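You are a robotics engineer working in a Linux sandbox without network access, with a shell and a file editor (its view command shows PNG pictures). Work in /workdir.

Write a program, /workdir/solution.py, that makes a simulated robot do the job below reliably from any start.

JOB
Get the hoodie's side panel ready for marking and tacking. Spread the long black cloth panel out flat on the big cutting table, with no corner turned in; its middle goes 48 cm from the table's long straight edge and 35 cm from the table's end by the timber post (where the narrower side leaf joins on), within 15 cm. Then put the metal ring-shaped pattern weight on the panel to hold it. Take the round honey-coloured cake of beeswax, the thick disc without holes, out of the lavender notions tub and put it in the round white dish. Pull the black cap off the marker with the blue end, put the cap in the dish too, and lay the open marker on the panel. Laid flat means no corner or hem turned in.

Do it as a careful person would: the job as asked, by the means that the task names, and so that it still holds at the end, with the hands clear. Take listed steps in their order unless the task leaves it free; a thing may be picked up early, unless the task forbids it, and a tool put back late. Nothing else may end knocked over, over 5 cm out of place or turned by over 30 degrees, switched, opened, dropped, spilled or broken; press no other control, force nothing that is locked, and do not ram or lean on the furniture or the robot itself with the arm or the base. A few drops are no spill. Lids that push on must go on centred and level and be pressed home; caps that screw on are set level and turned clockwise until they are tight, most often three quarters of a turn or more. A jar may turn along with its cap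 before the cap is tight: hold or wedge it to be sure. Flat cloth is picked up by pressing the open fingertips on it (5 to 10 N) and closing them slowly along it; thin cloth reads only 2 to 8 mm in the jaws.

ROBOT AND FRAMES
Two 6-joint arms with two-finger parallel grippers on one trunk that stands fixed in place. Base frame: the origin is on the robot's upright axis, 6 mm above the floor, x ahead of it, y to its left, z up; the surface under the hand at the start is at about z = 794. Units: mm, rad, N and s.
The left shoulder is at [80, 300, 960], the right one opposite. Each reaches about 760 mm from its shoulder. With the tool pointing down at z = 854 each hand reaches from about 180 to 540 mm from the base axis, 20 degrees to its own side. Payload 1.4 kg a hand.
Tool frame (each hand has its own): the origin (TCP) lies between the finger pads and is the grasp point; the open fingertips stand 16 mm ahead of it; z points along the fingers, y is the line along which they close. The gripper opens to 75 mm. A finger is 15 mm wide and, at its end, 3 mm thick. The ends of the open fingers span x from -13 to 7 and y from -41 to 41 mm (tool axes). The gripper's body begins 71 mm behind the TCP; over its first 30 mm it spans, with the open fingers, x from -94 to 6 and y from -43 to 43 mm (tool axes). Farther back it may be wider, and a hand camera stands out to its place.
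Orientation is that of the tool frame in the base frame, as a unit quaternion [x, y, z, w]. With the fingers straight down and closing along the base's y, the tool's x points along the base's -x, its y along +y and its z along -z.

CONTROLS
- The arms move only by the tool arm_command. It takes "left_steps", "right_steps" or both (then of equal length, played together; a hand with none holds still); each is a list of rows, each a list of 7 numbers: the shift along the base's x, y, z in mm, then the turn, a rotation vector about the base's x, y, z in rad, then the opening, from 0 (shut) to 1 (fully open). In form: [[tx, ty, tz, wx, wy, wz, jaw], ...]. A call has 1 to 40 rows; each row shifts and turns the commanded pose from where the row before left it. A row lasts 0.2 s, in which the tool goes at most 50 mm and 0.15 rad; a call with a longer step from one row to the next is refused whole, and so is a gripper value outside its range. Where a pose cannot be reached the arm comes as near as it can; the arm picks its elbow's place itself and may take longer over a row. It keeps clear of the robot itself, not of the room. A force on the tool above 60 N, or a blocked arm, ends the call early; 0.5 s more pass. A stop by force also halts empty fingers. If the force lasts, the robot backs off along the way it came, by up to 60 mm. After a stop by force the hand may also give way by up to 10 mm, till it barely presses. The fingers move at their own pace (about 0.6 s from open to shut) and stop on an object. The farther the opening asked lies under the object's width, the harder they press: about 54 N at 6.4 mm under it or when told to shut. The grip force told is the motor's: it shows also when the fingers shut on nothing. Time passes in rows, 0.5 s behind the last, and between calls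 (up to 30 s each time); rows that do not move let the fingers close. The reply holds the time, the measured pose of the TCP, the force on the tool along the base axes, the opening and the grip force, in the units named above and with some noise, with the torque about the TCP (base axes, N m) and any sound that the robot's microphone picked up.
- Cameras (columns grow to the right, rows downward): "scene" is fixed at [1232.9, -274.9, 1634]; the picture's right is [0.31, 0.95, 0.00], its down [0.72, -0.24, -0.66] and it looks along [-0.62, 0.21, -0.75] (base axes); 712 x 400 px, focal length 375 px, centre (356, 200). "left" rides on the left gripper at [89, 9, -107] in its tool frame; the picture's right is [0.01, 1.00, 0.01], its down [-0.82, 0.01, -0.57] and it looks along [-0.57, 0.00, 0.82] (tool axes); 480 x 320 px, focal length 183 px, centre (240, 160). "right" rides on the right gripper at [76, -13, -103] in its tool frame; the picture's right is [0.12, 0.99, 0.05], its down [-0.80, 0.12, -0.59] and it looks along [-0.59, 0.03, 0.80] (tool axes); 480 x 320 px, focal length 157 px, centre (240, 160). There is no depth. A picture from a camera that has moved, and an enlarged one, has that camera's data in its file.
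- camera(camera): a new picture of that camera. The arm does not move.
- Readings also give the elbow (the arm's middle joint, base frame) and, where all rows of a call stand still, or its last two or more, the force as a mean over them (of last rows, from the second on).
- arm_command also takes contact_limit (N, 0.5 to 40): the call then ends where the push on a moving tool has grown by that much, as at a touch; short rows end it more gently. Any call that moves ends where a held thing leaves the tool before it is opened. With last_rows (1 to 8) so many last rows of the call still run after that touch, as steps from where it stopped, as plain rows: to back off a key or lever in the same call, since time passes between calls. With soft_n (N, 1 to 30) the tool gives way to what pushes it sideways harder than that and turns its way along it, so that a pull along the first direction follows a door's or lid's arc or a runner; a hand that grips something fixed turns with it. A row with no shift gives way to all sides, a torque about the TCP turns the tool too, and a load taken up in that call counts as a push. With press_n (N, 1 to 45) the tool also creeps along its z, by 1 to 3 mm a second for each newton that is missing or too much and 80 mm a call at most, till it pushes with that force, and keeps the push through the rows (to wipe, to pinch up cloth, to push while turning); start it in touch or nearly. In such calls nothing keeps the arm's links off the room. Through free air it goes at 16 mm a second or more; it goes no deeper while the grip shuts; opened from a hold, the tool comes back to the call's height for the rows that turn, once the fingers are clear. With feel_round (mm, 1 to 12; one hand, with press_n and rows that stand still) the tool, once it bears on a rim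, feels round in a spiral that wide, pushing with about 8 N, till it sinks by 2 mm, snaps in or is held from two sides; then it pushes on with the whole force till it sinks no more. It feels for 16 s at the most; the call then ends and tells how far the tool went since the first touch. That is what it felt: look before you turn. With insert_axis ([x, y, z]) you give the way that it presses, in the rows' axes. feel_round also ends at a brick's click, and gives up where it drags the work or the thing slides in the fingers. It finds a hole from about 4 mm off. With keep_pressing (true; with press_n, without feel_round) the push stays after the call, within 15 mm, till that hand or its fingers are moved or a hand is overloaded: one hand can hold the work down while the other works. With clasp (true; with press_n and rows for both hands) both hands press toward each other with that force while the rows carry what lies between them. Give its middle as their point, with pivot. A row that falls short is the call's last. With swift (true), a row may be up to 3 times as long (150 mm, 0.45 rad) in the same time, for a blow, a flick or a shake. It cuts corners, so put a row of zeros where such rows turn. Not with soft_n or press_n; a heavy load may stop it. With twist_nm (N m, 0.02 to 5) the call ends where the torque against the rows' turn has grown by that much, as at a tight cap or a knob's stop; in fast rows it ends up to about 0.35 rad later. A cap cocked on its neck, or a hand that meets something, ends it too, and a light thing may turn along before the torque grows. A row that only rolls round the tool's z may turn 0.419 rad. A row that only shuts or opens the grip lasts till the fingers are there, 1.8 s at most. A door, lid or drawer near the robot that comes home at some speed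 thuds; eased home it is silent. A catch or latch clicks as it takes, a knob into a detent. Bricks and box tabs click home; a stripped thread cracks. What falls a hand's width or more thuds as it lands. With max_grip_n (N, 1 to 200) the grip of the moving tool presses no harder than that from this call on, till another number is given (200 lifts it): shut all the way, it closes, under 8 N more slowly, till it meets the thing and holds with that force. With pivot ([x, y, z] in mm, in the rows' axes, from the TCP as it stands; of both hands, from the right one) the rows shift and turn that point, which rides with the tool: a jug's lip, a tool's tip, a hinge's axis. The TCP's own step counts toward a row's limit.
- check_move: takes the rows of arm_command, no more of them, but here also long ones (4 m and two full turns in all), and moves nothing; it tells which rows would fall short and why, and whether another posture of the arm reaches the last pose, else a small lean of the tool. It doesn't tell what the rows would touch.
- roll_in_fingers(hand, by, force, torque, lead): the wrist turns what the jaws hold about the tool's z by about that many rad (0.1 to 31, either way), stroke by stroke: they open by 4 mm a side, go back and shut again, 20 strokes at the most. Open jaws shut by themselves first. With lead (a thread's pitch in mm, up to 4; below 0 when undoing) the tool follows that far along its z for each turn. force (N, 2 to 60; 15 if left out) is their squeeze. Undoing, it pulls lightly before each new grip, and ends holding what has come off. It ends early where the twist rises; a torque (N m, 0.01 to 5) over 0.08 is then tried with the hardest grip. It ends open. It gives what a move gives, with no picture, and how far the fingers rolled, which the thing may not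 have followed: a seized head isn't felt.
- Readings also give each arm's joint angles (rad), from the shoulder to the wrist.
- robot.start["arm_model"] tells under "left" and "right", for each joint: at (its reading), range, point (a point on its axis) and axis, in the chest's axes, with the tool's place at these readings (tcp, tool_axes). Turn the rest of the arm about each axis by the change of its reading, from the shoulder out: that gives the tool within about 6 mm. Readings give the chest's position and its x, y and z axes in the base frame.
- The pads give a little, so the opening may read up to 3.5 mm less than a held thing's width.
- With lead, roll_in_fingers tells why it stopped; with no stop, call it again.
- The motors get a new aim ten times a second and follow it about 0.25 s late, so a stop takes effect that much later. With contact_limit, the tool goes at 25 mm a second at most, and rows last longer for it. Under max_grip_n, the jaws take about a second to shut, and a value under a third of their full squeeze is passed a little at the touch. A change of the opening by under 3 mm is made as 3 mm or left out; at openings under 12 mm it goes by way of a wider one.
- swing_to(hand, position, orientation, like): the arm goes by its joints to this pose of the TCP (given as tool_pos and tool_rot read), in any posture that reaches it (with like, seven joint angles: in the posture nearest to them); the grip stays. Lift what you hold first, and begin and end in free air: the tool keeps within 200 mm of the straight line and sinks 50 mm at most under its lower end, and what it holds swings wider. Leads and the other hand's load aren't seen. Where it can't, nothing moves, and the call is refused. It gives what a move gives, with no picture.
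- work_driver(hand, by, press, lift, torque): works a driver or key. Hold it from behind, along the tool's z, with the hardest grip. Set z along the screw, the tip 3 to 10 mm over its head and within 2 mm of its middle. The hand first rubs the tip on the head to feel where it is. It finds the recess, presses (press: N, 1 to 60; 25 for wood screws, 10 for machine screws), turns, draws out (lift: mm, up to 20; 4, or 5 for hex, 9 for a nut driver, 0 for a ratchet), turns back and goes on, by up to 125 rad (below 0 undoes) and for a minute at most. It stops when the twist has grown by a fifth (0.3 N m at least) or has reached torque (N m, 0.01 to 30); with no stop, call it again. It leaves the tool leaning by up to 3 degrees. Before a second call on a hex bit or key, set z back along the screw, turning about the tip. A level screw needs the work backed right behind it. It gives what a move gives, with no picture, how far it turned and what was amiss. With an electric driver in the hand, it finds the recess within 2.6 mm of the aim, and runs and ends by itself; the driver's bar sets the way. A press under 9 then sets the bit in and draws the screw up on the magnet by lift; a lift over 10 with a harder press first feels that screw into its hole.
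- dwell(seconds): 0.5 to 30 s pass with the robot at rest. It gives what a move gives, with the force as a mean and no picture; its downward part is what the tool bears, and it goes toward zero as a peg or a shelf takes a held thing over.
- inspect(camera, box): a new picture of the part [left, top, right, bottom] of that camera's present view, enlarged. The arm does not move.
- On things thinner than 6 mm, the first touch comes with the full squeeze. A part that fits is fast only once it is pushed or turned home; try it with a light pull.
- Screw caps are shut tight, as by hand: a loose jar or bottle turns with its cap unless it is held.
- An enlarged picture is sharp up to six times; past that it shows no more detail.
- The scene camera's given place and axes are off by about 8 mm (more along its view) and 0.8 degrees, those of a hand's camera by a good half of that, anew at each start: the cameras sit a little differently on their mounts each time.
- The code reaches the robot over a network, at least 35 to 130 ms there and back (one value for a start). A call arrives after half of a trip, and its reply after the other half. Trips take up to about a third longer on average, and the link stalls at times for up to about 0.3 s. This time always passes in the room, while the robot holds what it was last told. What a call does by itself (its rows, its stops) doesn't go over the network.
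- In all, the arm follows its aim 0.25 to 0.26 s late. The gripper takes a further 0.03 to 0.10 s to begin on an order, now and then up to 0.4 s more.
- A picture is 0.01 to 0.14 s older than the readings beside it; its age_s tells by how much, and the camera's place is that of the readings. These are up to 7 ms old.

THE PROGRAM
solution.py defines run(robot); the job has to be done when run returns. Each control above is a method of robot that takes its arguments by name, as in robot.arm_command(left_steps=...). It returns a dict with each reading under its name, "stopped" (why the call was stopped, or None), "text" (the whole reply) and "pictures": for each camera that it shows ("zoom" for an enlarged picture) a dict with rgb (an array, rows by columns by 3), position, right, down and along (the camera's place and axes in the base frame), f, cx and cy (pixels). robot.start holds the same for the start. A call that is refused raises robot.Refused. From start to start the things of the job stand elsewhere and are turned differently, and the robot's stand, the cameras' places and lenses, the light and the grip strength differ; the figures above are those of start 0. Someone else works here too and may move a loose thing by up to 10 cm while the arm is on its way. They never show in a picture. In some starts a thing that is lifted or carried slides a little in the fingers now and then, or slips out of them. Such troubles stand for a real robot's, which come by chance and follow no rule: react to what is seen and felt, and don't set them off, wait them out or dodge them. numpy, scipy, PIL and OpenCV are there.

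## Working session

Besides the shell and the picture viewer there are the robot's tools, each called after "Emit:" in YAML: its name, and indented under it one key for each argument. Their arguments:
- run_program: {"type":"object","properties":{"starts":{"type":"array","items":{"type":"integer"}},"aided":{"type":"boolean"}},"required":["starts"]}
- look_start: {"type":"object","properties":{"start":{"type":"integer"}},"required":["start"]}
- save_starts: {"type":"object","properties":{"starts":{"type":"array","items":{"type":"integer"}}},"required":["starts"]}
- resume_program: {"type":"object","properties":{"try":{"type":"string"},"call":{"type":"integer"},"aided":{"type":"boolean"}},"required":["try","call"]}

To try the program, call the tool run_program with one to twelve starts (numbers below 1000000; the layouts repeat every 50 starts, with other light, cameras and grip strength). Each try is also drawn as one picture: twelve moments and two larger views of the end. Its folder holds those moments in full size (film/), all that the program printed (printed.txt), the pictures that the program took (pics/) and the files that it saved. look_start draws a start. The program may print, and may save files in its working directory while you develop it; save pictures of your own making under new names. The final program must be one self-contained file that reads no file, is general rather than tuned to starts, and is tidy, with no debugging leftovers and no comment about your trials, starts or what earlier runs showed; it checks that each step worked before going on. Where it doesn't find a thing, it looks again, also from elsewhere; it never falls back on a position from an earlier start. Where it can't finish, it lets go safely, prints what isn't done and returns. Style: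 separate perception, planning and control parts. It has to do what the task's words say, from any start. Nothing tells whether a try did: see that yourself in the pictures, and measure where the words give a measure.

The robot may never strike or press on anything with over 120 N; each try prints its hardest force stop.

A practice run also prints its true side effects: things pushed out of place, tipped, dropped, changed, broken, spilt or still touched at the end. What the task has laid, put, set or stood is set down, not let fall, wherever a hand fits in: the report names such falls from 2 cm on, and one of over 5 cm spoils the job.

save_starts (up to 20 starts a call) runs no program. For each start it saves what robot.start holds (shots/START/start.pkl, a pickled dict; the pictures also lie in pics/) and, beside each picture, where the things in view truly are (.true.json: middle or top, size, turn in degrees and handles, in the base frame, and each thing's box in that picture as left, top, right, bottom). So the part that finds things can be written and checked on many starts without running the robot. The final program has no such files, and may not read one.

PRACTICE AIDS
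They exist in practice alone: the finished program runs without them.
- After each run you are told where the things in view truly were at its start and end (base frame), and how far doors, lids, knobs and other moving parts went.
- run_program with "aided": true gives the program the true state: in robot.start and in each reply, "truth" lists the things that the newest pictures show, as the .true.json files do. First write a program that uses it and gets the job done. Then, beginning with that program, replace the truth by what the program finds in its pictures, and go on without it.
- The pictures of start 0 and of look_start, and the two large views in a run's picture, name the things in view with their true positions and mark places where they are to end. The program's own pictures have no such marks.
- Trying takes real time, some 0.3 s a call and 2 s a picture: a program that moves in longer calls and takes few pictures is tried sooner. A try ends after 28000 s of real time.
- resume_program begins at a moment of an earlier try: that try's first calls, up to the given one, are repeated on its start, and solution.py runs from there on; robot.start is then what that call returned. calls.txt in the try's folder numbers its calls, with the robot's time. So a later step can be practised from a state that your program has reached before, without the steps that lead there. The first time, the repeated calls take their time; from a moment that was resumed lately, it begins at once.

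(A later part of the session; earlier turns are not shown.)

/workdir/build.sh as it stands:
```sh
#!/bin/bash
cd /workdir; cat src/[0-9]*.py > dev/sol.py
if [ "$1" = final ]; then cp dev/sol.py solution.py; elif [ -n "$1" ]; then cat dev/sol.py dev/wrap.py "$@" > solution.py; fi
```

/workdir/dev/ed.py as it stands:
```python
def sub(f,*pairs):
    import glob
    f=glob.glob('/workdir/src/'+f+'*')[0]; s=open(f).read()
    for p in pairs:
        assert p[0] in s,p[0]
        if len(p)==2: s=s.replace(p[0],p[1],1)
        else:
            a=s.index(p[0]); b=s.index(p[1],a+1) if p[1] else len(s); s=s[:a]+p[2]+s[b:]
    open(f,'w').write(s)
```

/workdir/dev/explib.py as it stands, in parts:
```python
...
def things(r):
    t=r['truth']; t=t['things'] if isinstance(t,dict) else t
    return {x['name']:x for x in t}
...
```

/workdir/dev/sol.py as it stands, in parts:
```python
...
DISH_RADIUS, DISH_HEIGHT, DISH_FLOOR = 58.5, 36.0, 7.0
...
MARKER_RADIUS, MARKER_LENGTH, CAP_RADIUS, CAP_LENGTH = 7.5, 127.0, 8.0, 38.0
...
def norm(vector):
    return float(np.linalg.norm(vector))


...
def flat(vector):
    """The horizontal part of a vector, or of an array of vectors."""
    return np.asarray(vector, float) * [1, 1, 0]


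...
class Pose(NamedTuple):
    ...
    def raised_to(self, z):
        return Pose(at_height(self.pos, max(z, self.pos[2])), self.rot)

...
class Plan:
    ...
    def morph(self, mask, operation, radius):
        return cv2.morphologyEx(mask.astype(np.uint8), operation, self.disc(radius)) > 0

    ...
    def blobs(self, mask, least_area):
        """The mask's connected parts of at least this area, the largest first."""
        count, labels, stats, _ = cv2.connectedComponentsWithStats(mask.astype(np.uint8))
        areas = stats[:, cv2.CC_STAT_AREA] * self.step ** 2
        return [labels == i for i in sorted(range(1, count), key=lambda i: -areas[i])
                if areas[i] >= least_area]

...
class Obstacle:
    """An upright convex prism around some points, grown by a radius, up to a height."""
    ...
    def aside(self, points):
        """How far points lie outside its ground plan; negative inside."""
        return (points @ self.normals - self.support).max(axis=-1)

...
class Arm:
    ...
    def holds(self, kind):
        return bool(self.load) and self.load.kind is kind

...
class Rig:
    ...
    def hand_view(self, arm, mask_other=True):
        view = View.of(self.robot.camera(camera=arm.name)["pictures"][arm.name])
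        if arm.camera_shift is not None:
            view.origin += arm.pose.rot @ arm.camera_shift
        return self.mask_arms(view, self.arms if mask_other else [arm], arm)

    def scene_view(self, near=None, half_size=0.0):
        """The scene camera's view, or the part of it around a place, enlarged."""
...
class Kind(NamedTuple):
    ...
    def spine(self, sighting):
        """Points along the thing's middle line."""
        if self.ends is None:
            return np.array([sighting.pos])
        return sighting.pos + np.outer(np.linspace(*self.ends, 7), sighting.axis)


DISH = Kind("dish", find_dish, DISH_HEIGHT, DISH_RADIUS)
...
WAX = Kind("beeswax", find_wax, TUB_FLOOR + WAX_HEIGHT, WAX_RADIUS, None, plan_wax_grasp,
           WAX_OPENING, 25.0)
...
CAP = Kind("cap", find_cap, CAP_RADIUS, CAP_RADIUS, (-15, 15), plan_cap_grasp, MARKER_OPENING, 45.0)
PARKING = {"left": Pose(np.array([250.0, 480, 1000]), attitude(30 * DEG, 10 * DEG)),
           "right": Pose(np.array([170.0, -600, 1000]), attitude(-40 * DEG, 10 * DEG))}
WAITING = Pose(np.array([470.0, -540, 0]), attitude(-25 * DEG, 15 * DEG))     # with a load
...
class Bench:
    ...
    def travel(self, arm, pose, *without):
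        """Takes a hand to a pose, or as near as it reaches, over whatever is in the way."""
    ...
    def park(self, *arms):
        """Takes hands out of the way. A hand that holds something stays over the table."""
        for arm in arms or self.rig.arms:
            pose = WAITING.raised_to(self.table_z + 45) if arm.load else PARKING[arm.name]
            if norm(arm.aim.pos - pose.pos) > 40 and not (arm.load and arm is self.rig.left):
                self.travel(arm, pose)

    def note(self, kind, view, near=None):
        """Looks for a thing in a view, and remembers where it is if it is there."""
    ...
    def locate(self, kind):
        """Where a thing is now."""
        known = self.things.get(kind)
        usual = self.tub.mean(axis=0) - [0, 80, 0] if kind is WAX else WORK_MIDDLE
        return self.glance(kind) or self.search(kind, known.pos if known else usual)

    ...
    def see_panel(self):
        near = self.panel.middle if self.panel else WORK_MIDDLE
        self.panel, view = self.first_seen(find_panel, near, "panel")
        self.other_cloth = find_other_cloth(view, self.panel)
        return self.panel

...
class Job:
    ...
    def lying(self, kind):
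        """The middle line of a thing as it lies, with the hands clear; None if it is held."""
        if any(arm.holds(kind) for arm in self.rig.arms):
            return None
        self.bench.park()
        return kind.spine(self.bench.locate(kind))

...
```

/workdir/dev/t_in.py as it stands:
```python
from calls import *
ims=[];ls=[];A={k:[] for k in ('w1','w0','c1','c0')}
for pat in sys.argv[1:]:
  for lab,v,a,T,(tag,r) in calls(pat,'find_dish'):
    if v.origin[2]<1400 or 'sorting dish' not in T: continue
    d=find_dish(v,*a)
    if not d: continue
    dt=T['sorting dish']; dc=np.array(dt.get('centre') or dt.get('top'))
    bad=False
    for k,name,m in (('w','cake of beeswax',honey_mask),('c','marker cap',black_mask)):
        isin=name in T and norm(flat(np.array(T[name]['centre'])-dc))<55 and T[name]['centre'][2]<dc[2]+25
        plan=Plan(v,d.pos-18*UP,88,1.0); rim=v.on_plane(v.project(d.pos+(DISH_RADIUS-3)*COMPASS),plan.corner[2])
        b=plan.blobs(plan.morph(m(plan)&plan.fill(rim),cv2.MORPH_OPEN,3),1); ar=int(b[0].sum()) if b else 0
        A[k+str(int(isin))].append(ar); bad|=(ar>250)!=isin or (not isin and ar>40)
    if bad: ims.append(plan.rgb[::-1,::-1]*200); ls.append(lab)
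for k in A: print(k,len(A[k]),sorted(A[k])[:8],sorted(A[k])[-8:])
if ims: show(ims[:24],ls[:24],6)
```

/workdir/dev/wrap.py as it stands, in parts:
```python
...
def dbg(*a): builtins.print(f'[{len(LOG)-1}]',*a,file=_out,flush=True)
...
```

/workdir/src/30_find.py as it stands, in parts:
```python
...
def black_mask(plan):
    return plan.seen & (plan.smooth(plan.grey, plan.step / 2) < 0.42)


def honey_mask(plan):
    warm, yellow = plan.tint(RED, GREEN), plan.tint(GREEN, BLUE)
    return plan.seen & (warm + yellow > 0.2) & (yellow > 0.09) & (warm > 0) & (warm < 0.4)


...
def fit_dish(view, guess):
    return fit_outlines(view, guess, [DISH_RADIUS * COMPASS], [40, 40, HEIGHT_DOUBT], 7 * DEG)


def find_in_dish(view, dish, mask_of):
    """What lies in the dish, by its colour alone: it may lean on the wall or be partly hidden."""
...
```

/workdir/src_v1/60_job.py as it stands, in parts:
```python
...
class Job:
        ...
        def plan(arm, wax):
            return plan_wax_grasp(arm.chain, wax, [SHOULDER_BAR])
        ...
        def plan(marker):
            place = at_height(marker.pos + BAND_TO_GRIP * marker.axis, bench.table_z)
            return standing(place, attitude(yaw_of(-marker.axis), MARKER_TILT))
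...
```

View /workdir/view/a.png

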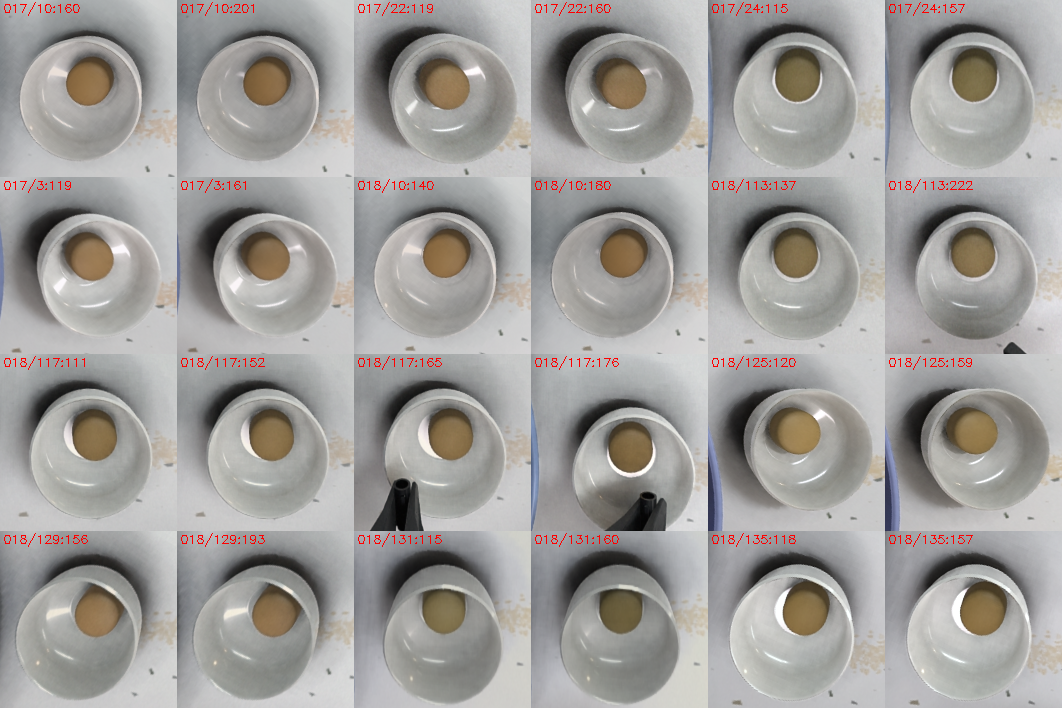

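```bash
cd /workdir && python3 - <<'E'
import sys; sys.path.insert(0,'dev')
from ed import sub
sub('30',('''def tub_mask(plan):''','''def cap_mask(plan):
    """Deep black cells, unlike a shadow or the dark side of the beeswax."""
    return black_mask(plan) & (plan.grey < 0.33) & ~plan.morph(honey_mask(plan), cv2.MORPH_OPEN, 4)


def tub_mask(plan):'''))
E
./build.sh; cd dev; sed -i 's/black_mask/cap_mask/' t_in.py;  python3 t_in.py '017*' '018*' '021*' '022*' '023*' '024*'
```

```text
w1 141 [898, 1456, 1491, 1551, 1580, 1680, 1695, 1695] [2027, 2065, 2068, 2071, 2076, 2202, 2210, 2216]
w0 93 [0, 0, 0, 0, 0, 0, 0, 0] [0, 0, 0, 0, 0, 0, 0, 0]
c1 67 [173, 179, 206, 213, 216, 226, 228, 230] [662, 663, 731, 744, 780, 827, 840, 922]
c0 167 [0, 0, 0, 0, 0, 0, 0, 0] [0, 0, 0, 0, 665, 710, 745, 784]
```

View /workdir/view/a.png

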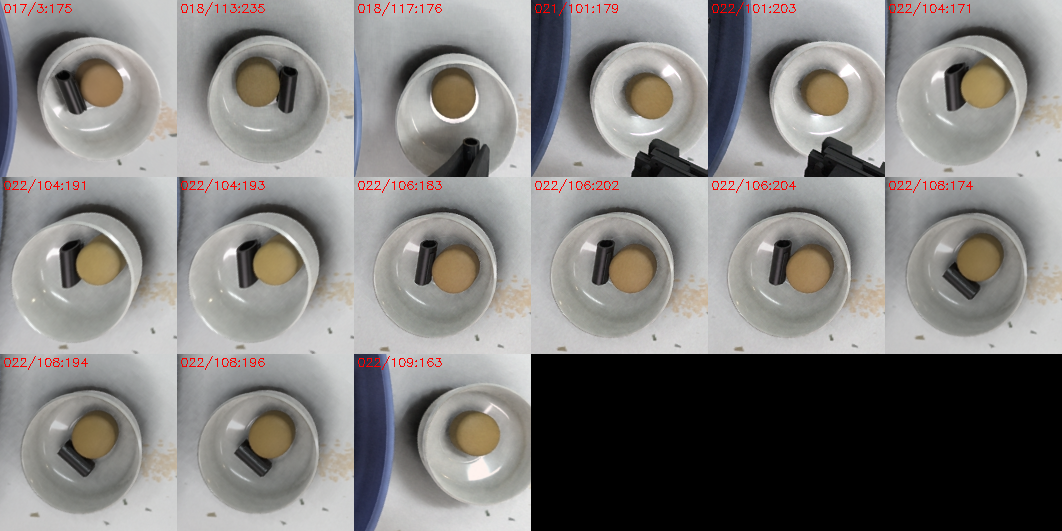

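```bash
cd /workdir && python3 - <<'E'
import sys; sys.path.insert(0,'dev')
from ed import sub
sub('30',('''    return black_mask(plan) & (plan.grey < 0.33) & ~plan.morph(honey_mask(plan), cv2.MORPH_OPEN, 4)
''','''    deep = plan.seen & (plan.grey < 0.33) & ~plan.morph(honey_mask(plan), cv2.MORPH_OPEN, 4)
    return plan.morph(deep, cv2.MORPH_CLOSE, 3)
'''),
("    capped: bool = False\n",""),(", capped=cap[way] - beside[way] > 0.55)",")"),
("    black, stubs = plan.morph(black_mask(plan), cv2.MORPH_CLOSE, 2), []\n    for blob in plan.blobs(plan.morph(black, cv2","    stubs = []\n    for blob in plan.blobs(plan.morph(cap_mask(plan), cv2"))
sub('60',('''        """Takes hands out of the way. A hand that holds something stays over the table."""''','''    def note(''','''        """Takes hands out of the way. With a load, the right one stays low over the table."""
        for arm in arms or self.rig.arms:
            waits = arm.load and arm is self.rig.right
            pose = WAITING.raised_to(self.table_z + 45) if waits else PARKING[arm.name]
            if norm(arm.aim.pos - pose.pos) > 40:
                self.travel(arm, pose)

'''),
('''    def first_seen(self''','''    def recall(self, kind):
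        """Where a thing was last seen."""
        return self.things.get(kind) or self.locate(kind)

    def first_seen(self'''),
("dish = bench.things.get(DISH) or bench.locate(DISH)","dish = bench.recall(DISH)"),
('''            seen = fit_dish(self.rig.hand_view(arm), dish.pos) or bench.locate(DISH)
''','''            view = self.rig.hand_view(arm)
            seen = fit_dish(view, dish.pos) or bench.note(DISH, view, dish.pos) or bench.locate(DISH)
'''),
("dish = self.bench.locate(DISH).pos\n","dish = self.bench.recall(DISH).pos\n"),
('''    def lying(self, kind):''','''    # ---- The panel''','''    def is_laid(self, kind):
        """Whether no hand holds a thing; if so, the hands are taken out of the view."""
        held = any(arm.holds(kind) for arm in self.rig.arms)
        if not held:
            self.bench.park()
        return not held

    def is_on_panel(self, kind):
        if not self.is_laid(kind):
            return False
        points = kind.spine(self.bench.locate(kind))
        outside = Obstacle(self.bench.see_panel().outline).aside(points)
        dbg('on panel', kind.name, outside)
        return np.median(outside) < -15 and outside.max() < 20

    def is_in_dish(self, kind, mask_of):
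        if not self.is_laid(kind):
            return False
        bench = self.bench
        dish = bench.locate(DISH).pos
        bench.things[kind] = (find_in_dish(self.rig.scene_view(dish, 130), dish, mask_of)
                              or bench.locate(kind))
        dbg('in dish', kind.name, bench.things[kind].pos - dish)
        return norm(flat(bench.things[kind].pos - dish)) < DISH_RADIUS - CAP_RADIUS

'''),
("lambda: self.is_in_dish(WAX)","\n                 lambda: self.is_in_dish(WAX, honey_mask)"),("move_wax, \n","move_wax,\n"),
("lambda: self.is_in_dish(CAP)","lambda: self.is_in_dish(CAP, cap_mask)"))
E
grep -n capped src/*; ./build.sh dev/none.py; cd dev;  python3 t_in.py '017*' '018*' '021*' '022*'
```

```text
src/10_base.py:4:and the marker is uncapped: its cap goes into the dish, the open marker onto the panel.
src/60_job.py:360:        self.uncapped = False
src/60_job.py:368:                ("pulling the cap off", self.pull_cap, lambda: self.uncapped),
src/60_job.py:509:        self.uncapped = need(self.rig.pull_apart(puller, holder, Meeting.to_tip),
src/60_job.py:544:        need(self.uncapped, "the cap is still on the marker")
src/60_job.py:554:        need(self.uncapped, "the cap is still on the marker")
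src/60_job.py:579:        self.uncapped |= self.rig.heard_pop
src/60_job.py:582:        if self.left.holds(CAP) and not self.right.holds(MARKER) and not self.uncapped:
src/60_job.py:585:            if self.right.holds(MARKER) and not self.uncapped:
w1 129 [898, 1456, 1491, 1551, 1580, 1680, 1695, 1695] [1999, 2020, 2027, 2068, 2076, 2202, 2210, 2216]
w0 75 [0, 0, 0, 0, 0, 0, 0, 0] [0, 0, 0, 0, 0, 0, 0, 0]
c1 67 [389, 396, 400, 527, 529, 533, 599, 625] [940, 941, 943, 948, 949, 1014, 1036, 1041]
c0 137 [0, 0, 0, 0, 0, 0, 0, 0] [0, 0, 0, 0, 665, 717, 749, 791]
```

Emit:
run_program:
  starts: [102,103,114,115,116,118,120,121,122,123]
  aided: true

```text
start 102: the program ran to its end; ended at 279 s after 205 calls; force stops 0; side effects: none; picture: runs/025_start102/film.png
truly, at the start (base frame, mm): black side panel middle [415.0, -396.0, 798.0], its own corners [[251.0, -325.0, 798.0], [242.0, -437.0, 798.0], [578.0, -460.0, 798.0], [587.0, -349.0, 798.0]], 100% lying open; left end of the cutting table top [672.0, -167.0, 797.0], turned -93.0 degrees; pattern weight middle [410.0, -245.0, 801.0], turned -11.0 degrees; cake of beeswax middle [431.0, 79.0, 809.0], turned 77.0 degrees; sorting dish top [374.0, -61.0, 804.0], turned -93.0 degrees; fabric marker middle [259.0, -258.0, 805.0], turned -92.0 degrees; spool of thread middle [327.0, 258.0, 826.0], turned -93.0 degrees; thread cone middle [346.0, 204.0, 846.0], turned -93.0 degrees; spool of thread middle [376.0, 263.0, 826.0], turned -93.0 degrees; spool of thread middle [391.0, 301.0, 826.0], turned -93.0 degrees; thread cone middle [440.0, 268.0, 846.0], turned -93.0 degrees; spool of thread middle [450.0, 315.0, 826.0], turned -93.0 degrees; marker cap middle [204.0, -255.0, 804.0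], turned -92.0 degrees; spare button middle [288.0, 185.0, 802.0], turned -93.0 degrees; thimble middle [321.0, 157.0, 811.0], turned -93.0 degrees; card of bias binding middle [411.0, 197.0, 806.0], turned -85.0 degrees
truly, at the end (base frame, mm): black side panel middle [626.0, -212.0, 798.0], its own corners [[459.0, -276.0, 798.0], [530.0, -362.0, 798.0], [786.0, -143.0, 798.0], [713.0, -57.0, 798.0]], 100% lying open; left end of the cutting table top [672.0, -167.0, 797.0], turned -93.0 degrees; pattern weight middle [620.0, -201.0, 804.0], turned -11.0 degrees; cake of beeswax middle [386.0, -56.0, 812.0], turned 93.0 degrees; sorting dish top [376.0, -63.0, 804.0], turned -90.0 degrees; fabric marker middle [558.0, -263.0, 807.0], turned -79.0 degrees; spool of thread middle [392.0, 302.0, 826.0], turned -93.0 degrees; spool of thread middle [377.0, 264.0, 826.0], turned -93.0 degrees; spool of thread middle [451.0, 316.0, 826.0], turned -93.0 degrees; thread cone middle [441.0, 270.0, 846.0], turned -93.0 degrees; thread cone middle [347.0, 204.0, 846.0], turned -93.0 degrees; reel of ribbon middle [507.0, 293.0, 808.0], turned -93.0 degrees; card of bias binding middle [413.0, 198.0, 806.0], turned -85.0 degrees; notions tub middle [452.0, 187.0, 823.0], turned -93.0 degrees; card of bias binding middle [504.0, 213.0, 806.0], turned -9.0 degrees; ribbed plastic tag middle [358.0, 116.0, 803.0], turned -118.0 degrees

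start 103: the program ran to its end; ended at 310 s after 240 calls; force stops 0; side effects: none; picture: runs/025_start103/film.png
truly, at the start (base frame, mm): black side panel middle [477.0, -463.0, 801.0], its own corners [[311.0, -395.0, 801.0], [304.0, -507.0, 801.0], [640.0, -524.0, 801.0], [647.0, -413.0, 801.0]], 100% lying open; left end of the cutting table top [729.0, -229.0, 800.0], turned -91.0 degrees; pattern weight middle [473.0, -269.0, 804.0], turned -36.0 degrees; cake of beeswax middle [501.0, 29.0, 812.0], turned 86.0 degrees; sorting dish top [447.0, -137.0, 807.0], turned -88.0 degrees; fabric marker middle [332.0, -333.0, 807.0], turned -91.0 degrees; spool of thread middle [410.0, 236.0, 829.0], turned -79.0 degrees; spool of thread middle [463.0, 263.0, 829.0], turned -79.0 degrees; thread cone middle [464.0, 216.0, 849.0], turned -79.0 degrees; spool of thread middle [404.0, 195.0, 829.0], turned -79.0 degrees; spool of thread middle [357.0, 178.0, 829.0], turned -79.0 degrees; marker cap middle [278.0, -331.0, 807.0], turned -91.0 degrees; reel of ribbon middle [523.0, 254.0, 811.0], turned -79.0 degrees; thread cone middle [389.0, 130.0, 849.0], turned -79.0 degrees; sorting dish middle [447.0, -137.0, 818.0], turned -88.0 degrees; card of bias binding middle [454.0, 139.0, 809.0], turned -71.0 degrees
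truly, at the end (base frame, mm): black side panel middle [655.0, -283.0, 801.0], its own corners [[494.0, -354.0, 801.0], [568.0, -439.0, 801.0], [811.0, -205.0, 801.0], [733.0, -124.0, 801.0]], 100% lying open; left end of the cutting table top [729.0, -229.0, 800.0], turned -91.0 degrees; pattern weight middle [645.0, -285.0, 806.0], turned -87.0 degrees; cake of beeswax middle [461.0, -144.0, 815.0], turned 72.0 degrees; sorting dish top [455.0, -133.0, 807.0], turned -90.0 degrees; fabric marker middle [564.0, -352.0, 810.0], turned -7.0 degrees; spool of thread middle [410.0, 238.0, 829.0], turned -79.0 degrees; spool of thread middle [464.0, 266.0, 829.0], turned -79.0 degrees; spool of thread middle [404.0, 197.0, 829.0], turned -79.0 degrees; thread cone middle [465.0, 218.0, 849.0], turned -79.0 degrees; reel of ribbon middle [523.0, 257.0, 811.0], turned -79.0 degrees; thread cone middle [389.0, 132.0, 849.0], turned -79.0 degrees; spare button middle [338.0, 100.0, 805.0], turned -79.0 degrees; card of bias binding middle [455.0, 142.0, 809.0], turned -71.0 degrees
weighting the panel: the ring weight slipped out of the fingers

start 114: the program ran to its end; ended at 278 s after 208 calls; force stops 0; side effects: none; picture: runs/025_start114/film.png
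truly, at the start (base frame, mm): black side panel middle [467.0, -440.0, 801.0], its own corners [[303.0, -368.0, 801.0], [293.0, -479.0, 801.0], [629.0, -506.0, 801.0], [639.0, -395.0, 801.0]], 100% lying open; left end of the cutting table top [726.0, -213.0, 799.0], turned -93.0 degrees; pattern weight middle [343.0, -210.0, 803.0], turned -77.0 degrees; cake of beeswax middle [451.0, 72.0, 811.0], turned -12.0 degrees; sorting dish top [430.0, -101.0, 806.0], turned -113.0 degrees; fabric marker middle [329.0, -303.0, 807.0], turned -82.0 degrees; spool of thread middle [377.0, 266.0, 828.0], turned -103.0 degrees; spool of thread middle [427.0, 263.0, 828.0], turned -103.0 degrees; spool of thread middle [448.0, 298.0, 828.0], turned -103.0 degrees; thread cone middle [387.0, 209.0, 848.0], turned -103.0 degrees; thread cone middle [490.0, 258.0, 848.0], turned -103.0 degrees; spool of thread middle [508.0, 302.0, 828.0], turned -103.0 degrees; card of bias binding middle [451.0, 192.0, 809.0], turned -95.0 degrees; marker cap middle [275.0, -309.0, 807.0], turned -82.0 degrees; spare button middle [327.0, 200.0, 805.0], turned -103.0 degrees; thimble middle [355.0, 167.0, 814.0], turned -103.0 degrees
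truly, at the end (base frame, mm): black side panel middle [640.0, -226.0, 801.0], its own corners [[463.0, -249.0, 801.0], [512.0, -350.0, 801.0], [812.0, -200.0, 801.0], [765.0, -98.0, 801.0]], 100% lying open; left end of the cutting table top [726.0, -213.0, 799.0], turned -93.0 degrees; pattern weight middle [634.0, -229.0, 806.0], turned -78.0 degrees; cake of beeswax middle [439.0, -99.0, 814.0], turned 11.0 degrees; sorting dish top [430.0, -108.0, 806.0], turned -111.0 degrees; fabric marker middle [538.0, -275.0, 809.0], turned -103.0 degrees; spool of thread middle [378.0, 266.0, 828.0], turned -103.0 degrees; spool of thread middle [448.0, 298.0, 828.0], turned -103.0 degrees; spool of thread middle [427.0, 263.0, 828.0], turned -103.0 degrees; thread cone middle [387.0, 209.0, 848.0], turned -103.0 degrees; spare button middle [327.0, 200.0, 805.0], turned -103.0 degrees; spool of thread middle [509.0, 302.0, 828.0], turned -103.0 degrees; thread cone middle [491.0, 258.0, 848.0], turned -103.0 degrees; spare button middle [325.0, 167.0, 804.0], turned -73.0 degrees; card of bias binding middle [451.0, 192.0, 809.0], turned -95.0 degrees; reel of ribbon middle [560.0, 270.0, 810.0], turned -103.0 degrees

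start 115: the program ran to its end; ended at 352 s after 268 calls; force stops 0; side effects: none; picture: runs/025_start115/film.png
truly, at the start (base frame, mm): black side panel middle [504.0, -451.0, 797.0], its own corners [[333.0, -397.0, 797.0], [336.0, -509.0, 797.0], [673.0, -498.0, 797.0], [670.0, -386.0, 797.0]], 100% lying open; left end of the cutting table top [736.0, -196.0, 796.0], turned -87.0 degrees; pattern weight middle [386.0, -249.0, 800.0], turned 72.0 degrees; cake of beeswax middle [488.0, 48.0, 808.0], turned -81.0 degrees; sorting dish top [428.0, -116.0, 803.0], turned -88.0 degrees; fabric marker middle [341.0, -322.0, 803.0], turned -95.0 degrees; spool of thread middle [376.0, 244.0, 825.0], turned -74.0 degrees; thread cone middle [432.0, 229.0, 845.0], turned -74.0 degrees; spool of thread middle [375.0, 203.0, 825.0], turned -74.0 degrees; spool of thread middle [330.0, 181.0, 825.0], turned -74.0 degrees; spool of thread middle [427.0, 277.0, 825.0], turned -74.0 degrees; thread cone middle [366.0, 137.0, 845.0], turned -74.0 degrees; sorting dish middle [428.0, -116.0, 814.0], turned -88.0 degrees; marker cap middle [287.0, -316.0, 803.0], turned -95.0 degrees; reel of ribbon middle [487.0, 274.0, 807.0], turned -74.0 degrees; card of bias binding middle [430.0, 153.0, 805.0], turned -66.0 degrees
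truly, at the end (base frame, mm): black side panel middle [643.0, -243.0, 797.0], its own corners [[476.0, -306.0, 797.0], [547.0, -392.0, 797.0], [804.0, -177.0, 797.0], [734.0, -90.0, 797.0]], 100% lying open; left end of the cutting table top [736.0, -196.0, 796.0], turned -87.0 degrees; pattern weight middle [637.0, -239.0, 802.0], turned 18.0 degrees; cake of beeswax middle [436.0, -121.0, 811.0], turned -109.0 degrees; sorting dish top [432.0, -111.0, 803.0], turned -91.0 degrees; fabric marker middle [540.0, -310.0, 806.0], turned -14.0 degrees; spool of thread middle [376.0, 244.0, 825.0], turned -74.0 degrees; spool of thread middle [427.0, 277.0, 825.0], turned -74.0 degrees; thread cone middle [432.0, 229.0, 845.0], turned -74.0 degrees; spool of thread middle [375.0, 203.0, 825.0], turned -74.0 degrees; spool of thread middle [330.0, 181.0, 825.0], turned -74.0 degrees; reel of ribbon middle [487.0, 274.0, 807.0], turned -74.0 degrees; thread cone middle [366.0, 137.0, 845.0], turned -74.0 degrees; card of bias binding middle [430.0, 153.0, 805.0], turned -66.0 degrees; reel of ribbon middle [552.0, 256.0, 810.0], turned -74.0 degrees; card of bias binding middle [511.0, 196.0, 805.0], turned 10.0 degrees
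pulling the cap off: the fingers shut to 0 mm, which is not the cap

start 116: the program ran to its end; ended at 345 s after 241 calls; force stops 0; side effects: none; picture: runs/025_start116/film.png
truly, at the start (base frame, mm): black side panel middle [522.0, -473.0, 808.0], its own corners [[353.0, -412.0, 808.0], [351.0, -524.0, 808.0], [688.0, -527.0, 808.0], [691.0, -415.0, 808.0]], 100% lying open; left end of the cutting table top [765.0, -228.0, 806.0], turned -89.0 degrees; pattern weight middle [351.0, -144.0, 810.0], turned 85.0 degrees; cake of beeswax middle [517.0, -1.0, 818.0], turned 93.0 degrees; sorting dish top [463.0, -141.0, 813.0], turned -86.0 degrees; fabric marker middle [360.0, -357.0, 814.0], turned -84.0 degrees; spool of thread middle [428.0, 207.0, 835.0], turned -80.0 degrees; spool of thread middle [482.0, 234.0, 835.0], turned -80.0 degrees; marker cap middle [306.0, -362.0, 814.0], turned -84.0 degrees; spool of thread middle [422.0, 167.0, 835.0], turned -80.0 degrees; thread cone middle [482.0, 186.0, 855.0], turned -80.0 degrees; spool of thread middle [375.0, 150.0, 835.0], turned -80.0 degrees; reel of ribbon middle [542.0, 224.0, 817.0], turned -80.0 degrees; sorting dish middle [463.0, -141.0, 824.0], turned -86.0 degrees; thread cone middle [406.0, 102.0, 855.0], turned -80.0 degrees; card of bias binding middle [471.0, 110.0, 816.0], turned -72.0 degrees
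truly, at the end (base frame, mm): black side panel middle [670.0, -214.0, 808.0], its own corners [[512.0, -296.0, 808.0], [592.0, -373.0, 808.0], [823.0, -130.0, 808.0], [744.0, -51.0, 808.0]], 100% lying open; left end of the cutting table top [765.0, -228.0, 806.0], turned -89.0 degrees; pattern weight middle [665.0, -219.0, 813.0], turned 73.0 degrees; cake of beeswax middle [468.0, -156.0, 821.0], turned 78.0 degrees; sorting dish top [465.0, -143.0, 813.0], turned -87.0 degrees; fabric marker middle [590.0, -284.0, 816.0], turned -14.0 degrees; spool of thread middle [429.0, 208.0, 835.0], turned -80.0 degrees; spool of thread middle [484.0, 235.0, 835.0], turned -80.0 degrees; spool of thread middle [376.0, 151.0, 835.0], turned -80.0 degrees; spool of thread middle [423.0, 167.0, 835.0], turned -80.0 degrees; thread cone middle [484.0, 187.0, 855.0], turned -80.0 degrees; reel of ribbon middle [543.0, 225.0, 817.0], turned -80.0 degrees; thread cone middle [407.0, 103.0, 855.0], turned -80.0 degrees
truly, parts that move: top left chest drawer slides from 0 (shut) to 323 (open) mm: 0 at the start, 0 to 0 on the way, 0 at the end

start 118: the program ran to its end; ended at 335 s after 258 calls; force stops 0; side effects: none; picture: runs/025_start118/film.png
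truly, at the start (base frame, mm): black side panel middle [505.0, -454.0, 809.0], its own corners [[343.0, -377.0, 808.0], [330.0, -488.0, 808.0], [665.0, -524.0, 808.0], [678.0, -412.0, 808.0]], 100% lying open; left end of the cutting table top [770.0, -234.0, 807.0], turned -95.0 degrees; pattern weight middle [518.0, -249.0, 811.0], turned 87.0 degrees; cake of beeswax middle [507.0, 50.0, 819.0], turned -87.0 degrees; sorting dish top [491.0, -108.0, 814.0], turned -79.0 degrees; fabric marker middle [371.0, -319.0, 815.0], turned -103.0 degrees; spool of thread middle [431.0, 243.0, 836.0], turned -102.0 degrees; marker cap middle [318.0, -305.0, 815.0], turned -103.0 degrees; spool of thread middle [481.0, 241.0, 836.0], turned -102.0 degrees; spool of thread middle [502.0, 276.0, 836.0], turned -102.0 degrees; thread cone middle [442.0, 186.0, 856.0], turned -102.0 degrees; spare button middle [382.0, 177.0, 813.0], turned -102.0 degrees; thread cone middle [544.0, 236.0, 856.0], turned -102.0 degrees; thimble middle [410.0, 144.0, 821.0], turned -102.0 degrees; spool of thread middle [562.0, 281.0, 836.0], turned -102.0 degrees; spare button middle [380.0, 143.0, 812.0], turned -72.0 degrees
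truly, at the end (base frame, mm): black side panel middle [684.0, -274.0, 809.0], its own corners [[516.0, -334.0, 808.0], [585.0, -421.0, 808.0], [845.0, -209.0, 808.0], [774.0, -122.0, 808.0]], 100% lying open; left end of the cutting table top [770.0, -234.0, 807.0], turned -95.0 degrees; pattern weight middle [672.0, -268.0, 814.0], turned 83.0 degrees; cake of beeswax middle [496.0, -105.0, 822.0], turned -39.0 degrees; sorting dish top [493.0, -115.0, 814.0], turned -77.0 degrees; fabric marker middle [591.0, -333.0, 817.0], turned -12.0 degrees; spool of thread middle [431.0, 243.0, 836.0], turned -102.0 degrees; spool of thread middle [502.0, 276.0, 836.0], turned -102.0 degrees; spool of thread middle [481.0, 241.0, 836.0], turned -102.0 degrees; thread cone middle [442.0, 187.0, 856.0], turned -102.0 degrees; spare button middle [382.0, 177.0, 813.0], turned -102.0 degrees; spool of thread middle [562.0, 281.0, 836.0], turned -102.0 degrees; thread cone middle [545.0, 236.0, 856.0], turned -102.0 degrees; thimble middle [411.0, 144.0, 821.0], turned -102.0 degrees; card of bias binding middle [506.0, 170.0, 816.0], turned -94.0 degrees
laying the marker on the panel: the marker slipped out of the fingers

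start 120: the program ran to its end; ended at 297 s after 218 calls; force stops 0; side effects: none; picture: runs/025_start120/film.png
truly, at the start (base frame, mm): black side panel middle [457.0, -395.0, 808.0], its own corners [[298.0, -313.0, 808.0], [281.0, -424.0, 808.0], [615.0, -470.0, 808.0], [632.0, -360.0, 808.0]], 100% lying open; left end of the cutting table top [729.0, -184.0, 806.0], turned -96.0 degrees; pattern weight middle [440.0, -233.0, 810.0], turned 163.0 degrees; cake of beeswax middle [494.0, 88.0, 818.0], turned 49.0 degrees; sorting dish top [458.0, -53.0, 813.0], turned -106.0 degrees; fabric marker middle [308.0, -254.0, 814.0], turned -105.0 degrees; spool of thread middle [415.0, 279.0, 835.0], turned -101.0 degrees; spool of thread middle [465.0, 278.0, 835.0], turned -101.0 degrees; thread cone middle [427.0, 223.0, 855.0], turned -101.0 degrees; spool of thread middle [485.0, 314.0, 835.0], turned -101.0 degrees; spare button middle [366.0, 212.0, 812.0], turned -101.0 degrees; thimble middle [396.0, 180.0, 820.0], turned -101.0 degrees; thread cone middle [528.0, 275.0, 855.0], turned -101.0 degrees; spare button middle [365.0, 179.0, 811.0], turned -71.0 degrees; card of bias binding middle [491.0, 207.0, 815.0], turned -93.0 degrees; spool of thread middle [545.0, 319.0, 835.0], turned -101.0 degrees
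truly, at the end (base frame, mm): black side panel middle [638.0, -251.0, 808.0], its own corners [[472.0, -314.0, 808.0], [544.0, -400.0, 808.0], [798.0, -187.0, 808.0], [730.0, -99.0, 808.0]], 100% lying open; left end of the cutting table top [729.0, -184.0, 806.0], turned -96.0 degrees; pattern weight middle [632.0, -257.0, 813.0], turned 158.0 degrees; cake of beeswax middle [468.0, -60.0, 821.0], turned 69.0 degrees; sorting dish top [457.0, -54.0, 813.0], turned -108.0 degrees; fabric marker middle [551.0, -313.0, 816.0], turned -18.0 degrees; spool of thread middle [417.0, 280.0, 835.0], turned -101.0 degrees; spool of thread middle [487.0, 315.0, 835.0], turned -101.0 degrees; spool of thread middle [467.0, 279.0, 835.0], turned -101.0 degrees; thread cone middle [429.0, 224.0, 855.0], turned -101.0 degrees; spool of thread middle [547.0, 321.0, 835.0], turned -101.0 degrees; spare button middle [368.0, 179.0, 811.0], turned -71.0 degrees; thread cone middle [530.0, 276.0, 855.0], turned -101.0 degrees; thimble middle [399.0, 180.0, 820.0], turned -101.0 degrees; card of bias binding middle [493.0, 209.0, 815.0], turned -93.0 degrees; ribbed plastic tag middle [428.0, 135.0, 812.0], turned -126.0 degrees

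start 121: the program ran to its end; ended at 323 s after 233 calls; force stops 0; side effects: none; picture: runs/025_start121/film.png
truly, at the start (base frame, mm): black side panel middle [531.0, -367.0, 808.0], its own corners [[359.0, -315.0, 808.0], [363.0, -427.0, 808.0], [700.0, -413.0, 808.0], [696.0, -301.0, 808.0]], 100% lying open; left end of the cutting table top [760.0, -111.0, 806.0], turned -86.0 degrees; pattern weight middle [353.0, -99.0, 810.0], turned 14.0 degrees; cake of beeswax middle [480.0, 119.0, 818.0], turned -19.0 degrees; sorting dish top [456.0, -35.0, 813.0], turned -79.0 degrees; fabric marker middle [377.0, -251.0, 814.0], turned -88.0 degrees; spool of thread middle [397.0, 292.0, 835.0], turned -84.0 degrees; spool of thread middle [406.0, 332.0, 835.0], turned -84.0 degrees; thread cone middle [459.0, 308.0, 855.0], turned -84.0 degrees; spool of thread middle [349.0, 279.0, 835.0], turned -84.0 degrees; thread cone middle [376.0, 229.0, 855.0], turned -84.0 degrees; spool of thread middle [462.0, 355.0, 835.0], turned -84.0 degrees; card of bias binding middle [442.0, 233.0, 816.0], turned -76.0 degrees; marker cap middle [322.0, -252.0, 814.0], turned -88.0 degrees; notions tub middle [482.0, 228.0, 832.0], turned -84.0 degrees; thimble middle [359.0, 179.0, 821.0], turned -84.0 degrees
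truly, at the end (base frame, mm): black side panel middle [634.0, -103.0, 808.0], its own corners [[457.0, -124.0, 808.0], [507.0, -225.0, 808.0], [806.0, -79.0, 808.0], [759.0, 23.0, 808.0]], 100% lying open; left end of the cutting table top [760.0, -111.0, 806.0], turned -86.0 degrees; pattern weight middle [649.0, -108.0, 813.0], turned -1.0 degrees; cake of beeswax middle [475.0, -31.0, 821.0], turned -5.0 degrees; sorting dish top [464.0, -38.0, 813.0], turned -77.0 degrees; fabric marker middle [572.0, -142.0, 816.0], turned -32.0 degrees; spool of thread middle [407.0, 335.0, 835.0], turned -83.0 degrees; spool of thread middle [351.0, 281.0, 835.0], turned -83.0 degrees; spool of thread middle [399.0, 294.0, 835.0], turned -83.0 degrees; spool of thread middle [463.0, 358.0, 835.0], turned -83.0 degrees; thread cone middle [461.0, 310.0, 855.0], turned -83.0 degrees; thread cone middle [379.0, 231.0, 855.0], turned -83.0 degrees; spare button middle [325.0, 202.0, 812.0], turned -83.0 degrees; reel of ribbon middle [522.0, 345.0, 817.0], turned -83.0 degrees; card of bias binding middle [445.0, 235.0, 816.0], turned -75.0 degrees; thimble middle [363.0, 181.0, 821.0], turned -83.0 degrees

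start 122: the program ran to its end; ended at 305 s after 214 calls; force stops 0; side effects: none; picture: runs/025_start122/film.png
truly, at the start (base frame, mm): black side panel middle [442.0, -456.0, 803.0], its own corners [[279.0, -382.0, 802.0], [267.0, -493.0, 802.0], [603.0, -524.0, 802.0], [615.0, -413.0, 802.0]], 100% lying open; left end of the cutting table top [704.0, -233.0, 801.0], turned -94.0 degrees; pattern weight middle [295.0, -242.0, 805.0], turned -98.0 degrees; cake of beeswax middle [441.0, 53.0, 813.0], turned -65.0 degrees; sorting dish top [430.0, -127.0, 808.0], turned -100.0 degrees; fabric marker middle [285.0, -316.0, 809.0], turned -96.0 degrees; spool of thread middle [426.0, 279.0, 830.0], turned -100.0 degrees; spool of thread middle [407.0, 242.0, 830.0], turned -100.0 degrees; spool of thread middle [357.0, 243.0, 830.0], turned -100.0 degrees; thread cone middle [471.0, 241.0, 850.0], turned -100.0 degrees; spool of thread middle [486.0, 286.0, 830.0], turned -100.0 degrees; thread cone middle [370.0, 187.0, 850.0], turned -100.0 degrees; card of bias binding middle [435.0, 173.0, 810.0], turned -92.0 degrees; reel of ribbon middle [539.0, 257.0, 812.0], turned -100.0 degrees; spare button middle [310.0, 174.0, 807.0], turned -100.0 degrees; notions tub middle [472.0, 157.0, 827.0], turned -100.0 degrees
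truly, at the end (base frame, mm): black side panel middle [649.0, -288.0, 803.0], its own corners [[474.0, -264.0, 802.0], [494.0, -374.0, 802.0], [821.0, -306.0, 802.0], [800.0, -196.0, 802.0]], 100% lying open; left end of the cutting table top [704.0, -233.0, 801.0], turned -94.0 degrees; pattern weight middle [638.0, -300.0, 808.0], turned -180.0 degrees; cake of beeswax middle [441.0, -136.0, 816.0], turned -58.0 degrees; sorting dish top [431.0, -143.0, 808.0], turned -99.0 degrees; fabric marker middle [540.0, -312.0, 811.0], turned -48.0 degrees; spool of thread middle [359.0, 243.0, 830.0], turned -99.0 degrees; spool of thread middle [428.0, 279.0, 830.0], turned -99.0 degrees; spool of thread middle [409.0, 243.0, 830.0], turned -99.0 degrees; spool of thread middle [488.0, 287.0, 830.0], turned -99.0 degrees; thread cone middle [372.0, 187.0, 850.0], turned -99.0 degrees; thread cone middle [472.0, 242.0, 850.0], turned -99.0 degrees; spare button middle [312.0, 175.0, 807.0], turned -99.0 degrees; card of bias binding middle [437.0, 173.0, 810.0], turned -91.0 degrees; reel of ribbon middle [541.0, 258.0, 812.0], turned -99.0 degrees; notions tub middle [474.0, 158.0, 827.0], turned -99.0 degrees

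start 123: the program ran to its end; ended at 280 s after 212 calls; force stops 0; side effects: none; picture: runs/025_start123/film.png
truly, at the start (base frame, mm): black side panel middle [519.0, -403.0, 792.0], its own corners [[346.0, -356.0, 792.0], [352.0, -468.0, 792.0], [689.0, -444.0, 792.0], [682.0, -332.0, 792.0]], 100% lying open; left end of the cutting table top [741.0, -140.0, 791.0], turned -85.0 degrees; pattern weight middle [455.0, -229.0, 795.0], turned 94.0 degrees; cake of beeswax middle [493.0, 72.0, 803.0], turned 56.0 degrees; sorting dish top [457.0, -79.0, 798.0], turned -93.0 degrees; fabric marker middle [343.0, -298.0, 798.0], turned -91.0 degrees; thread cone middle [364.0, 150.0, 840.0], turned -68.0 degrees; spool of thread middle [324.0, 191.0, 820.0], turned -68.0 degrees; spare button middle [319.0, 109.0, 796.0], turned -68.0 degrees; thimble middle [361.0, 97.0, 805.0], turned -68.0 degrees; spare button middle [335.0, 80.0, 796.0], turned -38.0 degrees; marker cap middle [288.0, -296.0, 798.0], turned -91.0 degrees; spool of thread middle [366.0, 217.0, 820.0], turned -68.0 degrees; ribbed plastic tag middle [410.0, 74.0, 797.0], turned -93.0 degrees; spool of thread middle [364.0, 258.0, 820.0], turned -68.0 degrees; thread cone middle [422.0, 248.0, 840.0], turned -68.0 degrees
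truly, at the end (base frame, mm): black side panel middle [662.0, -201.0, 792.0], its own corners [[507.0, -287.0, 792.0], [589.0, -363.0, 792.0], [810.0, -109.0, 792.0], [727.0, -35.0, 792.0]], 100% lying open; left end of the cutting table top [741.0, -140.0, 791.0], turned -85.0 degrees; pattern weight middle [656.0, -208.0, 797.0], turned 92.0 degrees; cake of beeswax middle [463.0, -79.0, 806.0], turned 33.0 degrees; sorting dish top [459.0, -69.0, 798.0], turned -91.0 degrees; fabric marker middle [584.0, -274.0, 801.0], turned -13.0 degrees; spool of thread middle [412.0, 295.0, 820.0], turned -68.0 degrees; spool of thread middle [364.0, 258.0, 820.0], turned -68.0 degrees; thread cone middle [422.0, 248.0, 840.0], turned -68.0 degrees; spool of thread middle [367.0, 217.0, 820.0], turned -68.0 degrees; spool of thread middle [324.0, 191.0, 820.0], turned -68.0 degrees; reel of ribbon middle [472.0, 297.0, 802.0], turned -68.0 degrees; thread cone middle [364.0, 150.0, 840.0], turned -68.0 degrees; reel of ribbon middle [538.0, 286.0, 805.0], turned -68.0 degrees; card of bias binding middle [427.0, 171.0, 800.0], turned -60.0 degrees; card of bias binding middle [503.0, 222.0, 800.0], turned 16.0 degrees
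truly, parts that move: top left chest drawer slides from 0 (shut) to 323 (open) mm: 0 at the start, 0 to 0 on the way, 0 at the end
```

```bash
cd /workdir && cp -r src src_v2 && cat dev/sum.py dev/tr.sh && python3 dev/sum.py 025 | cut -c1-260
```

```text
"""usage: sum.py run   compact per-start summary from aided logs"""
import sys,pickle,glob,re,numpy as np,cv2
for d in sorted(glob.glob(f'/workdir/runs/{int(sys.argv[1]):03d}_*'),key=lambda d:int(d.split('start')[1])):
    L=pickle.load(open(d+'/log.pkl','rb')); T={}; T0={}; ev=[]
    for i,(tag,r) in enumerate(L):
        for x in r.get('truth') or []:
            n=x['name']
            if n in('black side panel','pattern weight','cake of beeswax','sorting dish','fabric marker','marker cap','left end of the cutting table'):
                c=np.array(x.get('centre') or x.get('top')); 
                if n in T and np.linalg.norm((c-T[n][0])[:2])>(5 if 'dish' in n else 20) and ('dish' in n or not re.search('put_|push|lift_off|pull_|park<move_cap|take<.*wax',tag) or 'close_in' in tag): ev.append(f"{i}:{n.split()[-1]}{np.linalg.norm((c-T[n][0])[:2]):.0f}@{tag.split('<')[0]}/{tag.split('<')[-2] if '<' in tag else ''}")
                T[n]=(c,x); T0.setdefault(n,c)
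    tr=open(d+'/trace.txt').read()
    f=lambda p:' '.join(re.findall(p,tr))
    miss=np.linalg.norm((T['black side panel'][0]-T['left end of the cutting table'][0])[:2]) if T else -1
    print(d.split('start')[1],f'miss {miss:.0f}/',f(r'miss (\d+)'),'| calNone',tr.count('shift None'),'| rim',f(r'rim 0(\.\d\d)'),'| held',max(re.findall(r'held cap 0(\.\d+)',tr),default=''),'| pull',f(r'pull (\d+)')[-2:],'| dish',f(r'in dish \w+ (\d+)'),'| None',f(r'(?:find|match)_(ring|dish|wax|marker|cap|panel|table_end|tub) None'),'| heard',f(r'heard: (\w+)'),'|',' '.join(ev))
#!/bin/bash
# usage: tr.sh run start [from] [to]
awk -v a=${3:-0} -v b=${4:-9999} '{n=substr($1,2)+0; if($1 !~ /^\[/ || (n>=a && n<=b)) print}' /workdir/runs/$(printf %03d $1)_start$2/trace.txt | sed 's/  */ /g; s/\[ /[/g; s/ \]/]/g; s/<_run.*//; s/Sighting(pos=array//; s/, axis=None, capped=False)//; s/ F \[[^]]*\] T \[[^]]*\]//' | cut -c1-${W:-135}
102 miss 64/ 64 64 64 62 | calNone 0 | rim .41 .39 .42 .46 .46 .47 .48 .36 .45 | held .91 | pull 14 | dish  | None  | heard pop | 
103 miss 92/ 94 94 94 89 | calNone 2 | rim .44 .47 .42 .45 .47 .45 .47 .47 .48 .48 .36 .44 | held .95 | pull 17 | dish  | None  | heard pop | 160:dish6@line/touch_down
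114 miss 87/ 87 87 87 86 | calNone 0 | rim .42 .39 .40 .44 .47 .46 .47 .32 .34 | held .95 | pull 25 | dish  | None  | heard pop | 
115 miss 104/ 104 104 104 98 | calNone 0 | rim .42 .46 .39 .45 .48 .49 .47 .36 .42 | held .51 | pull 14 | dish  | None  | heard pop | 240:dish5@open_to/put_in_dish
116 miss 96/ 128 128 94 94 | calNone 6 | rim .35 .36 .33 .46 .47 .47 .49 .46 .38 .33 | held .81 | pull 14 | dish  | None wax | heard pop | 
118 miss 95/ 133 133 96 94 | calNone 3 | rim .41 .43 .44 .44 .48 .47 .48 .34 .35 | held .81 | pull 14 | dish  | None  | heard pop | 
120 miss 113/ 105 105 105 100 | calNone 2 | rim .42 .41 .41 .45 .46 .49 .43 .30 .45 | held .91 | pull 25 | dish  | None table_end | heard pop | 
121 miss 126/ 132 132 111 113 | calNone 0 | rim .43 .43 .43 .47 .48 .48 .48 .31 .38 | held .83 | pull 28 | dish  | None  | heard pop | 
122 miss 78/ 82 82 82 76 | calNone 0 | rim .50 .48 .45 .46 .48 .46 .47 .35 .37 | held .82 | pull 25 | dish  | None wax | heard pop | 183:dish11@lift_off/put_in_dish
123 miss 100/ 101 101 101 100 | calNone 0 | rim .41 .39 .41 .43 .45 .47 .46 .37 .45 | held .87 | pull 18 | dish  | None  | heard pop | 184:dish9@open_to/put_in_dish
```

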